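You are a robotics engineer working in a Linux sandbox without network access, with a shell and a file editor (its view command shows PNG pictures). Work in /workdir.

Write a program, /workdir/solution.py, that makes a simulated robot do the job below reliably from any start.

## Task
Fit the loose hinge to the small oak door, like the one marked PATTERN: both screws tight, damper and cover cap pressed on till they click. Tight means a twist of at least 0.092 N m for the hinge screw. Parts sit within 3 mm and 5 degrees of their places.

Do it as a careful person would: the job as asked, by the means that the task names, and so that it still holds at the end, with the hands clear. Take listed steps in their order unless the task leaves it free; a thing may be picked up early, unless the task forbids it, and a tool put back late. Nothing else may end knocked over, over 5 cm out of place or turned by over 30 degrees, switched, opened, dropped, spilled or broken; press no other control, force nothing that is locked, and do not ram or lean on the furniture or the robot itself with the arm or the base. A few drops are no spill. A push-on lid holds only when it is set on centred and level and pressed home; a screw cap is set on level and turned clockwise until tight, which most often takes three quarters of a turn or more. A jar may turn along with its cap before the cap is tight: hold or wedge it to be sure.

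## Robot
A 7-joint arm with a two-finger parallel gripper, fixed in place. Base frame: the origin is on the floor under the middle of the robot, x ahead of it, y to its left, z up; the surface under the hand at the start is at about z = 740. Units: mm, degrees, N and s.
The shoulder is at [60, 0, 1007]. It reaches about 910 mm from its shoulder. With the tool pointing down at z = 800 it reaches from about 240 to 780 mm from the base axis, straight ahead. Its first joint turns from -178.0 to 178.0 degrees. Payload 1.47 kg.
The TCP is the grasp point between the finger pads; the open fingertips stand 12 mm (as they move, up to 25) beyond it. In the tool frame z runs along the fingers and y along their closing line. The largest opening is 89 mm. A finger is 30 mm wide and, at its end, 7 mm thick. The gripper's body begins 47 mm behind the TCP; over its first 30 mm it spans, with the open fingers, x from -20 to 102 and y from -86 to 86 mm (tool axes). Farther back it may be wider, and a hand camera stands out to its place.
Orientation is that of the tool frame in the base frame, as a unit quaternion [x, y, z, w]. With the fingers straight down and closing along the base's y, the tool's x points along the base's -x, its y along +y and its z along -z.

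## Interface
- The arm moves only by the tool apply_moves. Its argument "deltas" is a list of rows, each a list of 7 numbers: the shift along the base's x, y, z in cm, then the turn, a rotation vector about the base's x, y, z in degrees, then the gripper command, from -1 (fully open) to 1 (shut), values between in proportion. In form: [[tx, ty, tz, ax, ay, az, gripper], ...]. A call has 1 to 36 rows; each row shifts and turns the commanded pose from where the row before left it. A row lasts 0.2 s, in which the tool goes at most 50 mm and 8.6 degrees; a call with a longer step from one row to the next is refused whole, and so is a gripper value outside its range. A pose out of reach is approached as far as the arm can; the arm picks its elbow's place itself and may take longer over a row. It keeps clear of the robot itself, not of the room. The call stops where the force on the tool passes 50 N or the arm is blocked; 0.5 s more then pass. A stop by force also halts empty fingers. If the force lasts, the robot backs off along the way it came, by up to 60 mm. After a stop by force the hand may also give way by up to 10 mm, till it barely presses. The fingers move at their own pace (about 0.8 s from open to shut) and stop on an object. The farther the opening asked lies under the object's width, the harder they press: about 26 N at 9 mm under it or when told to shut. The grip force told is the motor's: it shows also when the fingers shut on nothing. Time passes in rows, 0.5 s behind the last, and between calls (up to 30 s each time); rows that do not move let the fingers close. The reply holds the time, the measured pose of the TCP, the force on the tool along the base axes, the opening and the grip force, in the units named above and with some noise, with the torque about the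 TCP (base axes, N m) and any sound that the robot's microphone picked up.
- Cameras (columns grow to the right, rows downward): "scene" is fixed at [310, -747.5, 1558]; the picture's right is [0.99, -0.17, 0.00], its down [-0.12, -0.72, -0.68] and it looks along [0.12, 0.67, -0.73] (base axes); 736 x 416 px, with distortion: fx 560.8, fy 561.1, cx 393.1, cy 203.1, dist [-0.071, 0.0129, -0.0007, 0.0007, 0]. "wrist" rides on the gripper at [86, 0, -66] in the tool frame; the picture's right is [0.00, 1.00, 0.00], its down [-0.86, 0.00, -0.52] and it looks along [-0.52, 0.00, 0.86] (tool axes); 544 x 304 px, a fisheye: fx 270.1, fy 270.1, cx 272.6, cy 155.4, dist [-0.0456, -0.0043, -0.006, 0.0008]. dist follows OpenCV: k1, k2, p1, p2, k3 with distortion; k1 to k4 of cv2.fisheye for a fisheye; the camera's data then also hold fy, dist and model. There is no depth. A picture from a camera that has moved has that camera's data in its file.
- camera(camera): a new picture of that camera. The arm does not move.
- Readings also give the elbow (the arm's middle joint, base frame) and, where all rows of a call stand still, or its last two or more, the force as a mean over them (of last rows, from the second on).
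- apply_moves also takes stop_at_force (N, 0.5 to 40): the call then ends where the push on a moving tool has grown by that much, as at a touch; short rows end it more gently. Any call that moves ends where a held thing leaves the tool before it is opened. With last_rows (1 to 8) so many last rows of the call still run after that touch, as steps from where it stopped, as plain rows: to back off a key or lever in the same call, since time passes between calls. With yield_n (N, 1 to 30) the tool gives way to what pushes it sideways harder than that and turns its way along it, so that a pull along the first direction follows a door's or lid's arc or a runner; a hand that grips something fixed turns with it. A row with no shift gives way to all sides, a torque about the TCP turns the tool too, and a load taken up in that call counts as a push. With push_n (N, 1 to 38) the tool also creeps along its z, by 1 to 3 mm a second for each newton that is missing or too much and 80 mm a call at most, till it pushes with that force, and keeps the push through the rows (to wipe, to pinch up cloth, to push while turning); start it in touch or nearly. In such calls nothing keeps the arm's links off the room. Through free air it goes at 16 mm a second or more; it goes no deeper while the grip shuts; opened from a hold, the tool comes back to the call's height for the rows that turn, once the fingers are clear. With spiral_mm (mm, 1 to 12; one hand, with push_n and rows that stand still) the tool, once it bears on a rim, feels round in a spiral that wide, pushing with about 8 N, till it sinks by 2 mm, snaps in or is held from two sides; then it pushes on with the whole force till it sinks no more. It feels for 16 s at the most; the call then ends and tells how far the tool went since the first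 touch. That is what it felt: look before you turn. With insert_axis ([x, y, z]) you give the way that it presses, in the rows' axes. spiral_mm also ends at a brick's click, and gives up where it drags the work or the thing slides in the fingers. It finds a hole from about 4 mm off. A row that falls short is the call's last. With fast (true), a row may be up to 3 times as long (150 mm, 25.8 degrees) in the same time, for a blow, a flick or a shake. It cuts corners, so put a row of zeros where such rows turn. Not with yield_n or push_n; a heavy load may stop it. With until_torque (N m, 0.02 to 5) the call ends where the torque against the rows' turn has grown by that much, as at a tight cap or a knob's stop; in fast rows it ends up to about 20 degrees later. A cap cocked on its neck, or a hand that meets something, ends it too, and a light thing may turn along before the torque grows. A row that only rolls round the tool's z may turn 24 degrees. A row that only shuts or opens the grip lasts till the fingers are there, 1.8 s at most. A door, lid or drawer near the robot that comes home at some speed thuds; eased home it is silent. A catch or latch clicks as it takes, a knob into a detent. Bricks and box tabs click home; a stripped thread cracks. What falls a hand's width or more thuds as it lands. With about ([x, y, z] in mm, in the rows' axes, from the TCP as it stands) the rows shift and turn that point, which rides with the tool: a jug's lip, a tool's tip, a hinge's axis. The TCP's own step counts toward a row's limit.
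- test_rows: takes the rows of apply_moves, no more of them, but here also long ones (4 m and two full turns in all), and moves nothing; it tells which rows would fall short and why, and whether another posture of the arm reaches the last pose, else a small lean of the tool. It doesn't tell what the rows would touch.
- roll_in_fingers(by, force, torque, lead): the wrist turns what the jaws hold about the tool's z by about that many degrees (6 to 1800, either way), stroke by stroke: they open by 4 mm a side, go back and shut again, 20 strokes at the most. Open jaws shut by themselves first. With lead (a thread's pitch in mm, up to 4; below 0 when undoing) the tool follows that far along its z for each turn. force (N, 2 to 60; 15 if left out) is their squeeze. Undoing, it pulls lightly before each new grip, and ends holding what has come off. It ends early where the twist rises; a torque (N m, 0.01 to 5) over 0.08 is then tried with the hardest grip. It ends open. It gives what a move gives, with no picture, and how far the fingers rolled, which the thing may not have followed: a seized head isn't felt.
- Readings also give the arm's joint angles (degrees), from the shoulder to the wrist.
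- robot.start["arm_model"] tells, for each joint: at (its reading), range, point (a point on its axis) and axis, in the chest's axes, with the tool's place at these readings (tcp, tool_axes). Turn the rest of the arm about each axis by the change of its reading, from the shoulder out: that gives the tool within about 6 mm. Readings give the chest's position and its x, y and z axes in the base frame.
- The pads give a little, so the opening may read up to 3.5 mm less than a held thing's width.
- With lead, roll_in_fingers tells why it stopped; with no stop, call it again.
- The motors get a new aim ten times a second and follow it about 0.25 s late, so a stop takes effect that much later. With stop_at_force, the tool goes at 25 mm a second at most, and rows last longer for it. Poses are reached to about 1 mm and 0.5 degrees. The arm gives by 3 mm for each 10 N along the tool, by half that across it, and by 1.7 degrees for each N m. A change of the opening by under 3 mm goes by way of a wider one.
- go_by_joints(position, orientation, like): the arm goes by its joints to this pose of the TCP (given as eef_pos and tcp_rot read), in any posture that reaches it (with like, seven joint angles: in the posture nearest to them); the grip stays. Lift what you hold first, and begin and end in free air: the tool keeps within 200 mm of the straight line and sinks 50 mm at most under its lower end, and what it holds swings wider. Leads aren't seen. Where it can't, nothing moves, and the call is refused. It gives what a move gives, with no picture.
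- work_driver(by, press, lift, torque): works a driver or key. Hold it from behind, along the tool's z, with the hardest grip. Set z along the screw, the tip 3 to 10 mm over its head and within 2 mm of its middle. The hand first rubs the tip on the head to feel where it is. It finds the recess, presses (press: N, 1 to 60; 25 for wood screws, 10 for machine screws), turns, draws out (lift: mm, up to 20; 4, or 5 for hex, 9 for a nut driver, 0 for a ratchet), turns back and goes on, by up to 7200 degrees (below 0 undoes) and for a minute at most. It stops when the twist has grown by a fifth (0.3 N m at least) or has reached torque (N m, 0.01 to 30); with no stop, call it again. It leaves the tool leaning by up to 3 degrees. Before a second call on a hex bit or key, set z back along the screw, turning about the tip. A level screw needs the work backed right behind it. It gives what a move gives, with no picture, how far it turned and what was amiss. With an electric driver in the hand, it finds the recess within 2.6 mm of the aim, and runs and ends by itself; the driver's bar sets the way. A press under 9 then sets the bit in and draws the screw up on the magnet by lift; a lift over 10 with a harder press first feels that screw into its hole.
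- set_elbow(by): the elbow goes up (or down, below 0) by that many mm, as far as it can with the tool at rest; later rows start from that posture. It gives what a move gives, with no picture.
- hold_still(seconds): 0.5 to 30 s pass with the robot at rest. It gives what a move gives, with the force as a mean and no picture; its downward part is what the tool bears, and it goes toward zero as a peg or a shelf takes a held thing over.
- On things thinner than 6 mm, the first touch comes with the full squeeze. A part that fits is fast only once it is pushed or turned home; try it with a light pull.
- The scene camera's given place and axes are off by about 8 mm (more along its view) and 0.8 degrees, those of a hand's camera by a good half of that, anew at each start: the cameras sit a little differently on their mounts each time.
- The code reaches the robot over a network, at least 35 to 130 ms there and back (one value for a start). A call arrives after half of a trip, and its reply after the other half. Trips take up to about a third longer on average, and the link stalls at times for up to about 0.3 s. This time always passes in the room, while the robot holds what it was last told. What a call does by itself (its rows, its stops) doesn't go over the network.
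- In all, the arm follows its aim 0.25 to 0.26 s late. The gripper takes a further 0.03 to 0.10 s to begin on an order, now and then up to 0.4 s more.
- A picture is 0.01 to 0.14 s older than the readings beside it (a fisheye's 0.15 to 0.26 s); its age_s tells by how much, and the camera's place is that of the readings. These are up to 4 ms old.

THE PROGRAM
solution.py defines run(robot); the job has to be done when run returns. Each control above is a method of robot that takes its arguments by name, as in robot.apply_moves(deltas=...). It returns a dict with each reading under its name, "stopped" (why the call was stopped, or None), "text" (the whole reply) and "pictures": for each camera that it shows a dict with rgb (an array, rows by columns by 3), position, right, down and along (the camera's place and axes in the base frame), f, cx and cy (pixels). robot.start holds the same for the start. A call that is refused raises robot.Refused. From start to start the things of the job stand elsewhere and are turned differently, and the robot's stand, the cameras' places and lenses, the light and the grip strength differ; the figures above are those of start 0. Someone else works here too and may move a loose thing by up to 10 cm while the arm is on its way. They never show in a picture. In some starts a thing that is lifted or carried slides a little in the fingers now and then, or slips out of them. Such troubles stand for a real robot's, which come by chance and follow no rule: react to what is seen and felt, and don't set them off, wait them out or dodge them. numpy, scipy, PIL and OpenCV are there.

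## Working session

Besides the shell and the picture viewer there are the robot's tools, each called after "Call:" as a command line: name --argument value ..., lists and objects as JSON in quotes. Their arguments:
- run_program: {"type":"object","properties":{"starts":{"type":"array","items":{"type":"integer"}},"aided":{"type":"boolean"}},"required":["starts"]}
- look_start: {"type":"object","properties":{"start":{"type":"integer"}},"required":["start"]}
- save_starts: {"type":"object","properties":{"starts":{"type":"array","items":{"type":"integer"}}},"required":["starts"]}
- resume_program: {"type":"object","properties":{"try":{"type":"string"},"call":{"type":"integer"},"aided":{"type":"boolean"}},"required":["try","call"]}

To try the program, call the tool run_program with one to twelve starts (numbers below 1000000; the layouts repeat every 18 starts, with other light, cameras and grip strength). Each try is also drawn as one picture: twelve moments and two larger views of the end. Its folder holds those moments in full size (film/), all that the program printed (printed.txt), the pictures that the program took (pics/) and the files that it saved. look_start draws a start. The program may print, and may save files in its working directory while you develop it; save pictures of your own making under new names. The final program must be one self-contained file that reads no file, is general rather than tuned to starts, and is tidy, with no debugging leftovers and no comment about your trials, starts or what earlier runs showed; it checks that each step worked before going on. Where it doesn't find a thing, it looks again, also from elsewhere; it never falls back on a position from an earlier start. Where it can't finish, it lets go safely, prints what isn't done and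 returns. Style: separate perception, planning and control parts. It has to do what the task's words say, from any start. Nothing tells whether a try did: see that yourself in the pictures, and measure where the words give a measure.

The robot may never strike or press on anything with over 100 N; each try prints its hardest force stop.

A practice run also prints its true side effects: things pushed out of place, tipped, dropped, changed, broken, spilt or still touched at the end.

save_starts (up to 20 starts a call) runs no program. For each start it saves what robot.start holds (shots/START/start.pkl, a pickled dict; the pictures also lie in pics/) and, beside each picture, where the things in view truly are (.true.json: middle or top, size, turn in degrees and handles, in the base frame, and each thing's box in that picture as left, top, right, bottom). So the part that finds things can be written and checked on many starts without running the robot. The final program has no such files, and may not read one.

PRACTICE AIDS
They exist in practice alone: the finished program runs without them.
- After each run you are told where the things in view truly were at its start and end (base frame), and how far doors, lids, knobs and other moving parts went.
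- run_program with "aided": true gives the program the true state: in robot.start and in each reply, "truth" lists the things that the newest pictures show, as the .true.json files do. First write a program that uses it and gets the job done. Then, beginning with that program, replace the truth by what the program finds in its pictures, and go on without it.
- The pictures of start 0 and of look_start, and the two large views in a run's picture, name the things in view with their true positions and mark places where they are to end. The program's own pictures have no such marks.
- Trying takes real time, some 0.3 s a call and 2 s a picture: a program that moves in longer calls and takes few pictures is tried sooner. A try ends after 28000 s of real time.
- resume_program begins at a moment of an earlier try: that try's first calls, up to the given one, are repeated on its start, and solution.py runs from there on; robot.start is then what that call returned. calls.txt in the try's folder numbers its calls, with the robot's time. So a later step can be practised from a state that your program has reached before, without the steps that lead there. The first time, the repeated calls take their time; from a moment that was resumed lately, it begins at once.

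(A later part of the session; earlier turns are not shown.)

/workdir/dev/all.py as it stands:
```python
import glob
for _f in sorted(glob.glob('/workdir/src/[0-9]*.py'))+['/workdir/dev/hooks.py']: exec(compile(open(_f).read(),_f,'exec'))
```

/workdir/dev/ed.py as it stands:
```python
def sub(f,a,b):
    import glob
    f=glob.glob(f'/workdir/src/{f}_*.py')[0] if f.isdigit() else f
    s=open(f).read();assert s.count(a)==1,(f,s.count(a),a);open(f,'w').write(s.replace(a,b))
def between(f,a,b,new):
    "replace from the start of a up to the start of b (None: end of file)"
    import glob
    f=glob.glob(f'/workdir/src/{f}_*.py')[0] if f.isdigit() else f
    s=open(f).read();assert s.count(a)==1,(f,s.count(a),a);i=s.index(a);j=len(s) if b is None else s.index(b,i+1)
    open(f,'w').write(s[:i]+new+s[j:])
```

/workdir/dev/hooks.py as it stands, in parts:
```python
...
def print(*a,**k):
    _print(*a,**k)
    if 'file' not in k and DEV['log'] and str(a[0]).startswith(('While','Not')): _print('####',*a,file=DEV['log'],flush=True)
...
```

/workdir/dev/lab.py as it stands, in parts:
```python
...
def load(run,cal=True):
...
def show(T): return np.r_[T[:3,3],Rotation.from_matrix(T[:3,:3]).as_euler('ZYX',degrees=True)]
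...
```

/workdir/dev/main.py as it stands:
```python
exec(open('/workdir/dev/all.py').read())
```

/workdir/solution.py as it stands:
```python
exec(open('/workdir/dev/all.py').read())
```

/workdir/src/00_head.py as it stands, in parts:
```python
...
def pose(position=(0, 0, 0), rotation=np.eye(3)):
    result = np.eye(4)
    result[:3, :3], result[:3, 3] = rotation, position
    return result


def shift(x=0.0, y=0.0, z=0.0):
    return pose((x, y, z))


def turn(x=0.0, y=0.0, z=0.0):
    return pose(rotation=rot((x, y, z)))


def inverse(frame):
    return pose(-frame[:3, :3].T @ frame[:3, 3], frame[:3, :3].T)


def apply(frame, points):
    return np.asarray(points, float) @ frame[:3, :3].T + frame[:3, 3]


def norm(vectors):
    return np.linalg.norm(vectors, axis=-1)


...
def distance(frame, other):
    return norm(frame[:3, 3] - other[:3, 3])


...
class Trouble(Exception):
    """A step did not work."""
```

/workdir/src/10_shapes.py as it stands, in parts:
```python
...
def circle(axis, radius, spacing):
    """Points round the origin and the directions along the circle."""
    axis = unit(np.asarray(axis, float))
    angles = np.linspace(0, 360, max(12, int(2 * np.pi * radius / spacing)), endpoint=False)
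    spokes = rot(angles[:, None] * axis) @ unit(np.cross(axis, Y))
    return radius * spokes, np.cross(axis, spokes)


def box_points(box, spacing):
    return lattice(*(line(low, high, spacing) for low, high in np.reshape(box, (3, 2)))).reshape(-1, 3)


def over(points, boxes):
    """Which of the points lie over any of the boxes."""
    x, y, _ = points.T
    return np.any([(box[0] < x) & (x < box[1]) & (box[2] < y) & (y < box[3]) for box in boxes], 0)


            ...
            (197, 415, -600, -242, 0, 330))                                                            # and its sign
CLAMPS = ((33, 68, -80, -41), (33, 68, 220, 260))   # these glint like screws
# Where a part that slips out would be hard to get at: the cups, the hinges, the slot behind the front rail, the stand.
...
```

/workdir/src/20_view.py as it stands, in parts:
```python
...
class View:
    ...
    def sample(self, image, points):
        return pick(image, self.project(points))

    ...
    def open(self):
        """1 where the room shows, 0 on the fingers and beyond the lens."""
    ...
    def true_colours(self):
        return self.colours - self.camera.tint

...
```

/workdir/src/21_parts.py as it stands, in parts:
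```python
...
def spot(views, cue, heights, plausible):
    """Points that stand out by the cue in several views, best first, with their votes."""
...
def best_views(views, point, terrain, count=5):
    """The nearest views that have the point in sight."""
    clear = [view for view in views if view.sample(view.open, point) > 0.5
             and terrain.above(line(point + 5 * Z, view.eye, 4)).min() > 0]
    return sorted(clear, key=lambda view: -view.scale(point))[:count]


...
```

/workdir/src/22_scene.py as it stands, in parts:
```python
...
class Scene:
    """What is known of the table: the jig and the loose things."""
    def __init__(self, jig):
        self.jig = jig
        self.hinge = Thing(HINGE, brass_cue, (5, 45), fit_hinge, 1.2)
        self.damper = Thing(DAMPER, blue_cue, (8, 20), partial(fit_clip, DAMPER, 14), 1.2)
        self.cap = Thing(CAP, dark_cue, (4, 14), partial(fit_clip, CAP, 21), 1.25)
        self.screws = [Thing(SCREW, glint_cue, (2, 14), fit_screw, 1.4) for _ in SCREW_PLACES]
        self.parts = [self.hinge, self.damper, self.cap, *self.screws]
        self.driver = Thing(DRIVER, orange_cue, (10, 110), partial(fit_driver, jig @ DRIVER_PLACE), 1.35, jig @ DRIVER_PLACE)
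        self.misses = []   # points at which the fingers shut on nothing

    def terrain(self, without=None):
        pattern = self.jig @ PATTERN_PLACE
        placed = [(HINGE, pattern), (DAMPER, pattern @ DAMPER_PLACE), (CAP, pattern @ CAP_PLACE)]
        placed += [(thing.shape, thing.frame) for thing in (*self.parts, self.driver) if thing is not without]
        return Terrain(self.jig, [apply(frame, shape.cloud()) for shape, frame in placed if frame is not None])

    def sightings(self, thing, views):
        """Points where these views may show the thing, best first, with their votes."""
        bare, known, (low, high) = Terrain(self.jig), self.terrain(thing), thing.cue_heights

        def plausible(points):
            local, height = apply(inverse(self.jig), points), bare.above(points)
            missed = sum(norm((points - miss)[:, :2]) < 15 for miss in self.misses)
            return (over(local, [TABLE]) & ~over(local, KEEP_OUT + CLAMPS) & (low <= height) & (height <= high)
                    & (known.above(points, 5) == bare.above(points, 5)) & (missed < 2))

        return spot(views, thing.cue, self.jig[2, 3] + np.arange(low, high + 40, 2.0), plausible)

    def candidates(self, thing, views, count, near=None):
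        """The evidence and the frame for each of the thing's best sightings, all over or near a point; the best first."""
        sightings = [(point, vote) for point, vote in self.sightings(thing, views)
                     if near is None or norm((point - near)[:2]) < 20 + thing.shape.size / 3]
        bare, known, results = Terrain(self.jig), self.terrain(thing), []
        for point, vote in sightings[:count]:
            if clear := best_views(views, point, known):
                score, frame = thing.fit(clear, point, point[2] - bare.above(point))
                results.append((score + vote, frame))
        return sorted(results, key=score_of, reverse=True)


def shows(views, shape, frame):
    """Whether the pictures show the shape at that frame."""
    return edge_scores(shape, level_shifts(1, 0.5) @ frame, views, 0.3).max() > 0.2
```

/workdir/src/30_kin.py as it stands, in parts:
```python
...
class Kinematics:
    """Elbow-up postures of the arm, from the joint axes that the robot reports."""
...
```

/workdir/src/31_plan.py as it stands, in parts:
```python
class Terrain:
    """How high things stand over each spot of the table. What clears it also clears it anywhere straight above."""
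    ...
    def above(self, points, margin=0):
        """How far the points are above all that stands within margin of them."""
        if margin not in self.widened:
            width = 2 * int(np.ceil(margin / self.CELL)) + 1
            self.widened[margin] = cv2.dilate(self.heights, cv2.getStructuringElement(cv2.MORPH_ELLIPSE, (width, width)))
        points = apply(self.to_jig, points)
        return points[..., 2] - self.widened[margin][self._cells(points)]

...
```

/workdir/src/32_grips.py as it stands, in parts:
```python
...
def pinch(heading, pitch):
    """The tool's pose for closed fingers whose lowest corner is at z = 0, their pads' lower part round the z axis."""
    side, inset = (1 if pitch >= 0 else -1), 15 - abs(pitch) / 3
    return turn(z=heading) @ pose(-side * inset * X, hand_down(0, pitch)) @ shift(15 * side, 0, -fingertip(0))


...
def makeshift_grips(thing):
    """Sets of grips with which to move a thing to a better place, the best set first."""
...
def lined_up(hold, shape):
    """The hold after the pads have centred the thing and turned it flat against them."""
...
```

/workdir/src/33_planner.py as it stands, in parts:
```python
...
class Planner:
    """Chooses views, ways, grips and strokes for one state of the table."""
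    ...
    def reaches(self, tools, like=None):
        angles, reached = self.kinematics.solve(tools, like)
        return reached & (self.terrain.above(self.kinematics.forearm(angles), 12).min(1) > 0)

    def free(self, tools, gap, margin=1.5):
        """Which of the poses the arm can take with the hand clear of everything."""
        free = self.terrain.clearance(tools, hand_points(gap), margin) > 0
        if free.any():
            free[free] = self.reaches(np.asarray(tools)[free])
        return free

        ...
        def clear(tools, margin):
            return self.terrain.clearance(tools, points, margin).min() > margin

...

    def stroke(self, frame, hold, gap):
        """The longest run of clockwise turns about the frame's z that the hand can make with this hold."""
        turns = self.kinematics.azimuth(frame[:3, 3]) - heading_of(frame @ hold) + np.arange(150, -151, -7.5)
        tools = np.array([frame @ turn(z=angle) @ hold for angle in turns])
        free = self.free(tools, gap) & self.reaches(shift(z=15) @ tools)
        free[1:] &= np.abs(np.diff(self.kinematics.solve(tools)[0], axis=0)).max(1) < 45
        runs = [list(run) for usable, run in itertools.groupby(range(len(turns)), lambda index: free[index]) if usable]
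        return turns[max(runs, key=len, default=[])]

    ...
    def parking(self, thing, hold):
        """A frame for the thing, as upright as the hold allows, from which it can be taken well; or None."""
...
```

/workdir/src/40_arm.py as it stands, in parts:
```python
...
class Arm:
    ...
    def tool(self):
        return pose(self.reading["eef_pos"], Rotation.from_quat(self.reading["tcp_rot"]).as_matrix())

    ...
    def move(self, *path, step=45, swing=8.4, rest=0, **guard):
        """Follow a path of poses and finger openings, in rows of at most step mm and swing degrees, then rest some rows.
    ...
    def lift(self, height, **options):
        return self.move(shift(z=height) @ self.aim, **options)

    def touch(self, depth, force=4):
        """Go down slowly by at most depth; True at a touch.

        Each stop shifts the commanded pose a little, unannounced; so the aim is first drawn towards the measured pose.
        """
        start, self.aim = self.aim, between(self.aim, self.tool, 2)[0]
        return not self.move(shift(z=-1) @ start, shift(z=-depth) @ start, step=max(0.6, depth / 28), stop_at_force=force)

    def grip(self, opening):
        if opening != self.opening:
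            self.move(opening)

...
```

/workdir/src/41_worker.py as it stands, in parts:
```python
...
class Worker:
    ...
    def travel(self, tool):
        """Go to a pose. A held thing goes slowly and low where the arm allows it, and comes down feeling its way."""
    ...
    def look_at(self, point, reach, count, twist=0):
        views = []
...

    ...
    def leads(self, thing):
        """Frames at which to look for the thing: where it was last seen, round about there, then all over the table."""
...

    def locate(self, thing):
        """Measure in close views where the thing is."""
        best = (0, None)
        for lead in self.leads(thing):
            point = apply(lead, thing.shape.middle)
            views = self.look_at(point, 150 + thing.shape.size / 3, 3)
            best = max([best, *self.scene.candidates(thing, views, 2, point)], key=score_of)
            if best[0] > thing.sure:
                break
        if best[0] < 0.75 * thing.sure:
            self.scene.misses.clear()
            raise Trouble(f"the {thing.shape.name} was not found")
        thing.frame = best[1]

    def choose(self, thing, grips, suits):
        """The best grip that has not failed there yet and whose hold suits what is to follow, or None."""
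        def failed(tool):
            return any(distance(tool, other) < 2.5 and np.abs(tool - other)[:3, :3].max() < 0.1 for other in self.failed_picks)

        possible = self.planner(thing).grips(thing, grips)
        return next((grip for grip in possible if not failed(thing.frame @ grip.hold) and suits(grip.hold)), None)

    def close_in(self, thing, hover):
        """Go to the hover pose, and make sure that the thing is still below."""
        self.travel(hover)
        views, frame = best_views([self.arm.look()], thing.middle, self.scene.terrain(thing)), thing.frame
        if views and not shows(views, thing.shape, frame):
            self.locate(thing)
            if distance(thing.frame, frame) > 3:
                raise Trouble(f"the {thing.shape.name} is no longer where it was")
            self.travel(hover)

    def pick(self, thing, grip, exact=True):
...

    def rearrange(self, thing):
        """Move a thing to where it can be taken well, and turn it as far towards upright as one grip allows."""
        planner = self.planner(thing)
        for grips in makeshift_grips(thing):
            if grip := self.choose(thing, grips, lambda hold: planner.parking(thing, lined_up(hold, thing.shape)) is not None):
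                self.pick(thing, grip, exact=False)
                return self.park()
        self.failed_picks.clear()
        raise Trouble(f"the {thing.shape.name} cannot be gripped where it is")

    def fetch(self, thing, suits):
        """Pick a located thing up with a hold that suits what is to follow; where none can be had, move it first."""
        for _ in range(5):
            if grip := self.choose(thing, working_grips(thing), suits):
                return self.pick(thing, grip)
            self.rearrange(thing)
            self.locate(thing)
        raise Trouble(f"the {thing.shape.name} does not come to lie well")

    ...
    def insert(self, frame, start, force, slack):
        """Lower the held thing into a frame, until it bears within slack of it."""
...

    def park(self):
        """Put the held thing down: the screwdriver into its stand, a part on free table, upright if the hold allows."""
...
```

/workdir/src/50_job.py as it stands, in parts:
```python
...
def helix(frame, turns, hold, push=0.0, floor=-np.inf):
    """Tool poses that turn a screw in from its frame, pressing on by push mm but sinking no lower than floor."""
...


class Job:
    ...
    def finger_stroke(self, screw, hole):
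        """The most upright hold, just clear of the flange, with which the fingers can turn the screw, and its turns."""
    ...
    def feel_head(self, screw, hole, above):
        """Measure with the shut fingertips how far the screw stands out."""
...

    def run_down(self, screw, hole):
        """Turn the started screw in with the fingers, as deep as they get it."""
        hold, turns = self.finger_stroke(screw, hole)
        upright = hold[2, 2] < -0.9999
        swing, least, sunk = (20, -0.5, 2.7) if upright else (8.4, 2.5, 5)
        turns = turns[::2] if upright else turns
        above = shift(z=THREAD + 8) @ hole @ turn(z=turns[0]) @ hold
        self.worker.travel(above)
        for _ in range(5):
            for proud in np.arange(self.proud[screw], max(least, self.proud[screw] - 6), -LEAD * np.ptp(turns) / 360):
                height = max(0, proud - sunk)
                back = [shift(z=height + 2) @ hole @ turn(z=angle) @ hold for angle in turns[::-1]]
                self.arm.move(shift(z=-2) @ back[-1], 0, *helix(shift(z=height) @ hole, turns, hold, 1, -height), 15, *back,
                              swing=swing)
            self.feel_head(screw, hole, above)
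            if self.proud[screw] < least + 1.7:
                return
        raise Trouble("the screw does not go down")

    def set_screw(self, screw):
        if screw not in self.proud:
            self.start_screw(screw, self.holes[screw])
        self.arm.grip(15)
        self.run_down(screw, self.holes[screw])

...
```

View /workdir/pics/m.png

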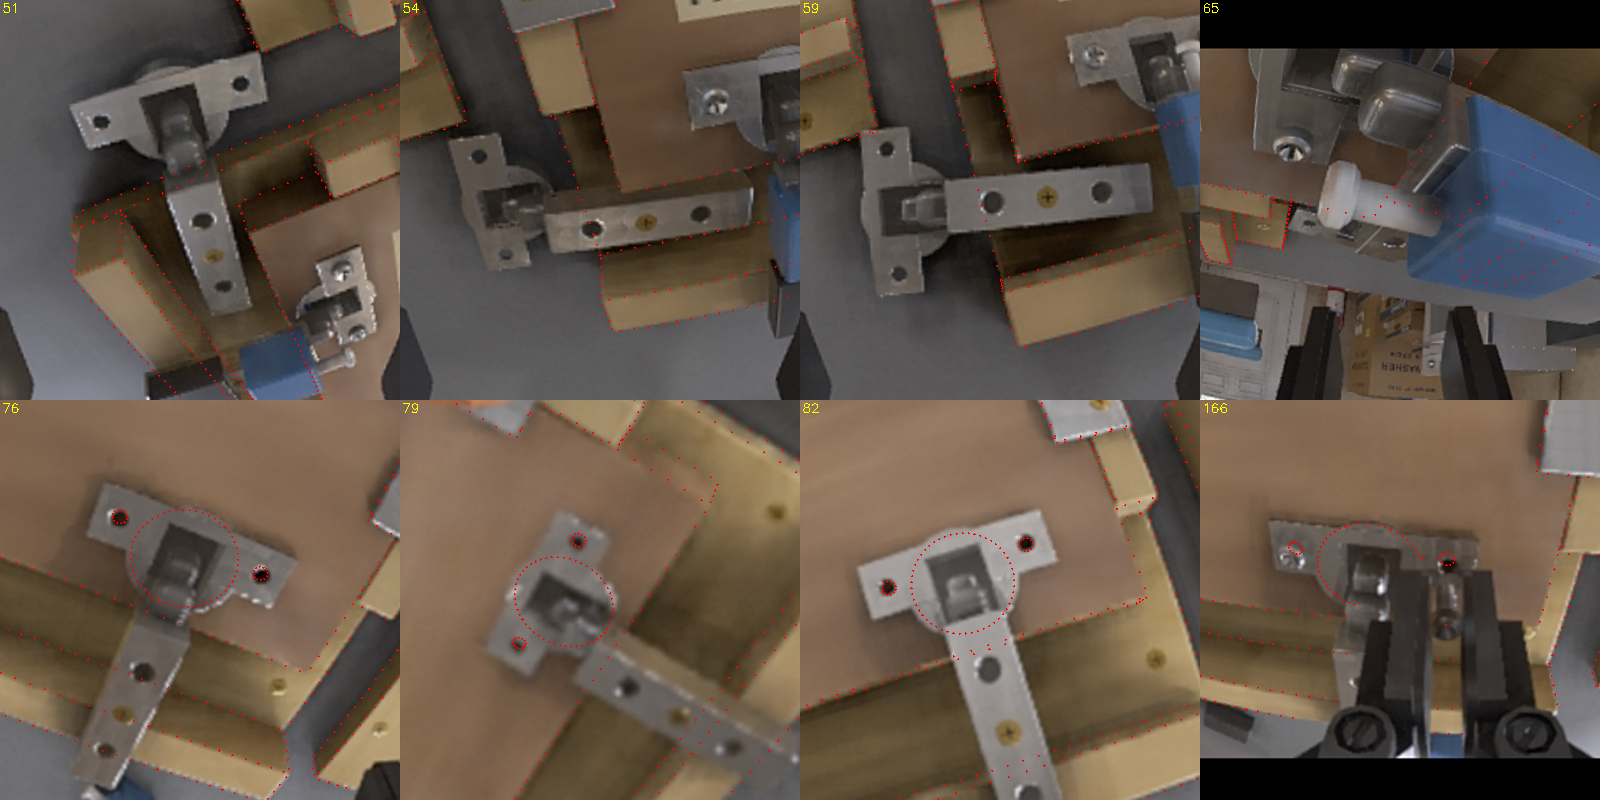

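```bash
cd /workdir && rm -rf src_old3 && cp -r src src_old3 && cat > /tmp/e.py <<'E'
import sys;sys.path.insert(0,'dev');from ed import *
sub('10','''def over(points, boxes):
    """Which of the points lie over any of the boxes."""
    x, y, _ = points.T
    return np.any([(box[0] < x) & (x < box[1]) & (box[2] < y) & (y < box[3]) for box in boxes], 0)''',
'''def over(points, boxes, margin=0):
    """Which of the points lie over any of the boxes, widened by the margin."""
    x, y, _ = points.T
    return np.min([np.max([box[0] - x, x - box[1], box[2] - y, y - box[3]], 0) for box in boxes], 0) < margin''')
sub('10','CLAMPS = ((33, 68, -80, -41), (33, 68, 220, 260))','CLAMPS = ((36, 65, -77, -44), (36, 65, 223, 257))')
sub('22','''        self.misses = []   # points at which the fingers shut on nothing
''','''        self.misses = []                   # points at which the fingers shut on nothing
        self.clutter = np.zeros((0, 3))    # points of plugs and leads that lie about
''')
sub('22','''return Terrain(self.jig, [apply(frame, shape.cloud()) for shape, frame in placed if frame is not None])
''','''return Terrain(self.jig, [self.clutter] + [apply(frame, shape.cloud()) for shape, frame in placed if frame is not None])

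    def note_clutter(self, views, near):
        """Map what has a vivid colour in all these views and lies on the table round a point, apart from the known things."""
        self.clutter = self.clutter[np.abs(self.clutter - near)[:, :2].max(1) > 50]
        points = box_points((-50, 50, -50, 50, 1, 13), 1.4) + (*near[:2], self.jig[2, 3])
        vivid = np.all([view.sample(view.true_colours[..., 1:].max(2) * view.open, points) > 0.75 for view in views], 0)
        self.clutter = np.vstack([self.clutter, points[vivid & (self.terrain().above(points, 3) > points[:, 2] - self.jig[2, 3] - 1)]])
''')
s=open('src/22_scene.py').read()
s=s[:s.index('    def sightings')]+'''    def candidates(self, thing, views, count, near=None):
        """The evidence and the frame for each of the thing's best sightings, all over or near a point; the best first."""
        bare, known, (low, high), results = Terrain(self.jig), self.terrain(thing), thing.cue_heights, []

        def vacant(points, margin):
            local, missed = apply(inverse(self.jig), points), sum(norm((points - miss)[..., :2]) < 15 for miss in self.misses)
            return (over(local, [TABLE], -8) & ~over(local, KEEP_OUT + CLAMPS, 4) & (missed < 2)
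                    & (known.above(points, margin) == bare.above(points, margin)))

        def plausible(points):
            return vacant(points, 4) & (low <= bare.above(points)) & (bare.above(points) <= high)

        sightings = spot(views, thing.cue, self.jig[2, 3] + np.arange(low, high + 40, 2.0), plausible)
        sightings = [(point, vote) for point, vote in sightings if near is None or norm((point - near)[:2]) < 20 + thing.shape.size / 3]
        for point, vote in sightings[:count]:
            if clear := best_views(views, point, known):
                score, frame = thing.fit(clear, point, point[2] - bare.above(point))
                if vacant(apply(frame, thing.shape.middle), 0):
                    results.append((score + vote, frame))
        return sorted(results, key=score_of, reverse=True)


'''
open('src/22_scene.py','w').write(s)
sub('33','''    def stroke(self, frame''','''    def dragging(self, thing):
        """Two tool poses between which the shut fingertips, set on top of the thing, draw it into the open; or None."""
        def crowding(way):
            return sum(weight * (self.terrain.above(cloud + part * way, margin) < -2).sum()
                       for part in (0.3, 0.6, 1) for margin, weight in ((0, 4), (12, 1)))

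        cloud = apply(thing.frame, thing.shape.cloud())
        top = cloud[np.argmax(cloud[:, 2] - norm((cloud - cloud.mean(0))[:, :2]) / 4)]
        starts = np.array([pose(top) @ pinch(heading, 0) @ shift(x, y)
                           for heading in range(0, 360, 15) for x in (-10, 0, 10) for y in (-3, 0, 3)])
        starts = starts[self.free(shift(z=-1) @ starts, 0) & self.reaches(shift(z=HOVER) @ starts)]
        for way in sorted(circle(Z, 30, 8)[0], key=crowding)[:8]:
            for start in sorted(starts, key=lambda tool: tool[:3, 3] @ way):
                if self.free(between(start, pose(way) @ start, 8), 0).all():
                    return start, pose(way) @ start
        return None

    def stroke(self, frame''')
between('41','    def locate','    def close_in','''    def locate(self, thing):
        """Measure in close views where the thing is, and what lies round it."""
        best = (0, None, None)
        for lead in self.leads(thing):
            point = apply(lead, thing.shape.middle)
            views = self.look_at(point, 150 + thing.shape.size / 3, 3)
            best = max([best, *((*found, views) for found in self.scene.candidates(thing, views, 2, point))], key=score_of)
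            if best[0] > thing.sure:
                break
        if best[0] < 0.75 * thing.sure:
            self.scene.misses.clear()
            raise Trouble(f"the {thing.shape.name} was not found")
        _, thing.frame, views = best
        self.scene.note_clutter(views, thing.middle)

    def choose(self, thing, grips, suits):
        """The best grip that has not failed there yet and whose hold suits what is to follow, or None."""
        def failed(tool):
            return any(distance(tool, other) < 2.5 and np.abs((tool * other)[:3, :3].sum(0)).min() > 0.99
                       for other in self.failed_picks)

        possible = self.planner(thing).grips(thing, grips)
        return next((grip for grip in possible if not failed(thing.frame @ grip.hold) and suits(grip.hold)), None)

''')
between('41','    def rearrange','    def fetch','''    def drag(self, thing):
        """Draw a thing out of a tight place with the shut fingertips; False where they cannot get at it."""
        arm, path = self.arm, self.planner(thing).dragging(thing)
        if path is None:
            return False
        self.travel(shift(z=HOVER) @ path[0])
        arm.move(0, shift(z=8) @ path[0], step=8)
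        arm.touch(12)
        pressed = shift(z=arm.tool[2, 3] - path[0][2, 3] - 1.2)
        arm.move(pressed @ path[0])
        arm.move(pressed @ path[1], step=3, stop_at_force=10)
        thing.frame = pose((arm.tool - pressed @ path[0])[:3, 3] / 2) @ thing.frame
        arm.lift(HOVER)
        self.failed_picks.clear()
        return True

    def rearrange(self, thing):
        """Move a thing to where it can be taken well, and turn it as far towards upright as one grip allows."""
        planner = self.planner(thing)
        if len(self.failed_picks) > 1 and self.drag(thing):
            return
        for grips in makeshift_grips(thing):
            if grip := self.choose(thing, grips, lambda hold: planner.parking(thing, lined_up(hold, thing.shape)) is not None):
                self.pick(thing, grip, exact=False)
                return self.park()
        self.failed_picks.clear()
        if not self.drag(thing):
            raise Trouble(f"the {thing.shape.name} cannot be gripped where it is")

''')
sub('41','for _ in range(5):\n            if grip := self.choose','for _ in range(6):\n            if grip := self.choose')
between('50','    def run_down','    def set_screw','''    def run_down(self, screw, hole):
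        """Turn the started screw in with the fingers, till it is nearly down or they slide off its head."""
        hold, turns = self.finger_stroke(screw, hole)
        upright = hold[2, 2] < -0.9999
        swing, least, sunk = (20, -0.5, 2.7) if upright else (8.4, 3, 5)
        turns = turns[::2] if upright else turns
        back = [shift(z=THREAD) @ hole @ turn(z=angle) @ hold for angle in turns[::-1]]
        self.worker.travel(shift(z=8) @ back[-1])
        for _ in range(4):
            before = self.proud[screw]
            with suppress(Trouble):
                for proud in np.arange(before, max(least, before - 6), -LEAD * np.ptp(turns) / 360):
                    height = max(0, proud - sunk)
                    forth = helix(shift(z=height) @ hole, turns, hold, 1, -height)
                    self.arm.move(shift(z=height - THREAD) @ back[-1], 15, 0, *forth, 15, *back, swing=swing)
            self.arm.lift(8)
            self.feel_head(screw, hole, shift(z=8) @ back[-1])
            if not least + 1.7 < self.proud[screw] < before - 0.5:
                return

''')
sub('90','tries=7','tries=10')
E
python3 /tmp/e.py; cat dev/ed.py; cat > /tmp/a.py <<'E'
exec(open('dev/lab.py').read())
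for s,calls,k,c in ((2,(346,358),4,(112,-92,4)),(4,(48,60),0,(-35,248,15))):
    V,jig=load('runs/029_start%d'%s)
    kin=Kinematics(pickle.load(open('shots/%d/start.pkl'%s,'rb')))
    sc=Scene(jig)
    for th in sc.parts:
        cs=sc.candidates(th,V[:14],3);th.frame=next((f for _,f in cs),None);print(th.shape.name,[(round(e,2),apply(inverse(jig)@f,th.shape.middle).round()) for e,f in cs])
    vs=[v for v in V if calls[0]<v.p['call']<calls[1]]
    th=sc.parts[k]
    for _ in range(2):
        e,th.frame=sc.candidates(th,vs,2,apply(jig,c))[0]
        t=time.time();sc.note_clutter(vs,th.middle);print(e,len(sc.clutter),time.time()-t)
    p=Planner(kin,sc.terrain(th)).dragging(th);print([show(inverse(jig)@x@turn(x=180)) for x in p],time.time()-t)
E
python3 /tmp/a.py
```

```text
def sub(f,a,b):
    import glob
    f=glob.glob(f'/workdir/src/{f}_*.py')[0] if f.isdigit() else f
    s=open(f).read();assert s.count(a)==1,(f,s.count(a),a);open(f,'w').write(s.replace(a,b))
def between(f,a,b,new):
    "replace from the start of a up to the start of b (None: end of file)"
    import glob
    f=glob.glob(f'/workdir/src/{f}_*.py')[0] if f.isdigit() else f
    s=open(f).read();assert s.count(a)==1,(f,s.count(a),a);i=s.index(a);j=len(s) if b is None else s.index(b,i+1)
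    open(f,'w').write(s[:i]+new+s[j:])
hinge [(np.float64(1.55), array([ 86., 343.,  22.])), (np.float64(0.57), array([ 17., 341.,   1.])), (np.float64(0.46), array([-53., -70.,  -5.]))]
damper [(np.float64(1.47), array([-125.,  340.,   10.])), (np.float64(1.07), array([-129.,  325.,   10.]))]
cover cap [(np.float64(1.63), array([-49., 366.,   6.])), (np.float64(1.55), array([-49., 366.,   6.])), (np.float64(1.54), array([-49., 366.,   6.]))]
screw [(np.float64(1.84), array([-163.,  108.,    8.])), (np.float64(1.13), array([112., -92.,   4.]))]
screw [(np.float64(1.13), array([112., -92.,   4.]))]
1.680964490745715 1260 0.046994924545288086
1.680964490745715 1260 0.04628133773803711
[array([113.15, -99.19,  34.36,  90.04,   0.  ,   0.  ]), array([ 140.68, -111.12,   34.36,   90.04,    0.  ,    0.  ])] 0.1363217830657959
hinge [(np.float64(1.62), array([-36., 248.,  15.])), (np.float64(0.58), array([-41., -70.,  -3.])), (np.float64(0.54), array([ 16., 302.,  -4.]))]
damper [(np.float64(1.45), array([-134.,  -59.,   10.])), (np.float64(0.28), array([-45., 160.,  22.]))]
cover cap [(np.float64(1.42), array([-132.,   70.,    6.])), (np.float64(1.39), array([-132.,   69.,    6.])), (np.float64(1.25), array([-132.,   69.,    6.]))]
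screw [(np.float64(2.05), array([-125.,    7.,    8.])), (np.float64(1.8), array([-150., -215.,    8.])), (np.float64(1.21), array([-151., -217.,    8.]))]
screw [(np.float64(1.8), array([-150., -215.,    8.])), (np.float64(1.21), array([-151., -217.,    8.]))]
2.1266951379355534 0 0.045735836029052734
2.1266951379355534 0 0.04753279685974121
[array([-30.41, 254.22,  57.33, 120.01,   0.  ,  -0.  ]), array([-36.52, 283.59,  57.33, 120.01,   0.  ,  -0.  ])] 0.2657585144042969Traceback (most recent call last):
  File "/tmp/e.py", line 145, in <module>
    sub('90','tries=7','tries=10')
    ~~~^^^^^^^^^^^^^^^^^^^^^^^^^^^
  File "/workdir/dev/ed.py", line 4, in sub
    s=open(f).read();assert s.count(a)==1,(f,s.count(a),a);open(f,'w').write(s.replace(a,b))
                            ^^^^^^^^^^^^^
AssertionError: ('/workdir/src/90_run.py', 0, 'tries=7')
```

```bash
cd /workdir && cat > /tmp/e.py <<'E'
import sys;sys.path.insert(0,'dev');from ed import *
sub('50','tries=7','tries=10')
between('22','    def terrain','    def candidates','''    def clouds(self, without=None):
        """The points of the pattern and of each loose thing whose place is known."""
        pattern = self.jig @ PATTERN_PLACE
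        placed = [(HINGE, pattern), (DAMPER, pattern @ DAMPER_PLACE), (CAP, pattern @ CAP_PLACE)]
        placed += [(thing.shape, thing.frame) for thing in (*self.parts, self.driver) if thing is not without]
        return [apply(frame, shape.cloud()) for shape, frame in placed if frame is not None]

    def terrain(self, without=None):
        return Terrain(self.jig, [*self.clouds(without), self.clutter])

    def note_clutter(self, views, near):
        """Map what lies on the table round a point and has a vivid colour in all these views, apart from the known things."""
        points = box_points((-50, 50, -50, 50, 1, 13), 1.4) + (*near[:2], self.jig[2, 3])
        vivid = np.all([view.sample(view.true_colours[..., 1:].max(2) * view.open, points) > 0.75 for view in views], 0)
        ground = points[:, 2] - Terrain(self.jig, self.clouds()).above(points, 3)
        elsewhere = np.abs(self.clutter - near)[:, :2].max(1) > 50
        self.clutter = np.vstack([self.clutter[elsewhere], points[vivid & (ground < self.jig[2, 3] + 1)]])

''')
sub('22','bare, known, (low, high), results = Terrain(self.jig), self.terrain(thing), thing.cue_heights, []','bare, known = Terrain(self.jig), Terrain(self.jig, self.clouds(thing))\n        (low, high), results = thing.cue_heights, []')
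sub('41','''        if path is None:
            return False''','''        if path is None or (thing is self.scene.driver and thing.upright):
            return False''')
E
python3 /tmp/e.py; python3 /tmp/a.py | tail -3; cp dev/main.py solution.py
```

```text
2.1266951379355534 0 0.10539507865905762
2.1266951379355534 0 0.1063687801361084
[array([-30.41, 254.22,  57.33, 120.01,   0.  ,  -0.  ]), array([-36.52, 283.59,  57.33, 120.01,   0.  ,  -0.  ])] 0.3787825107574463
```

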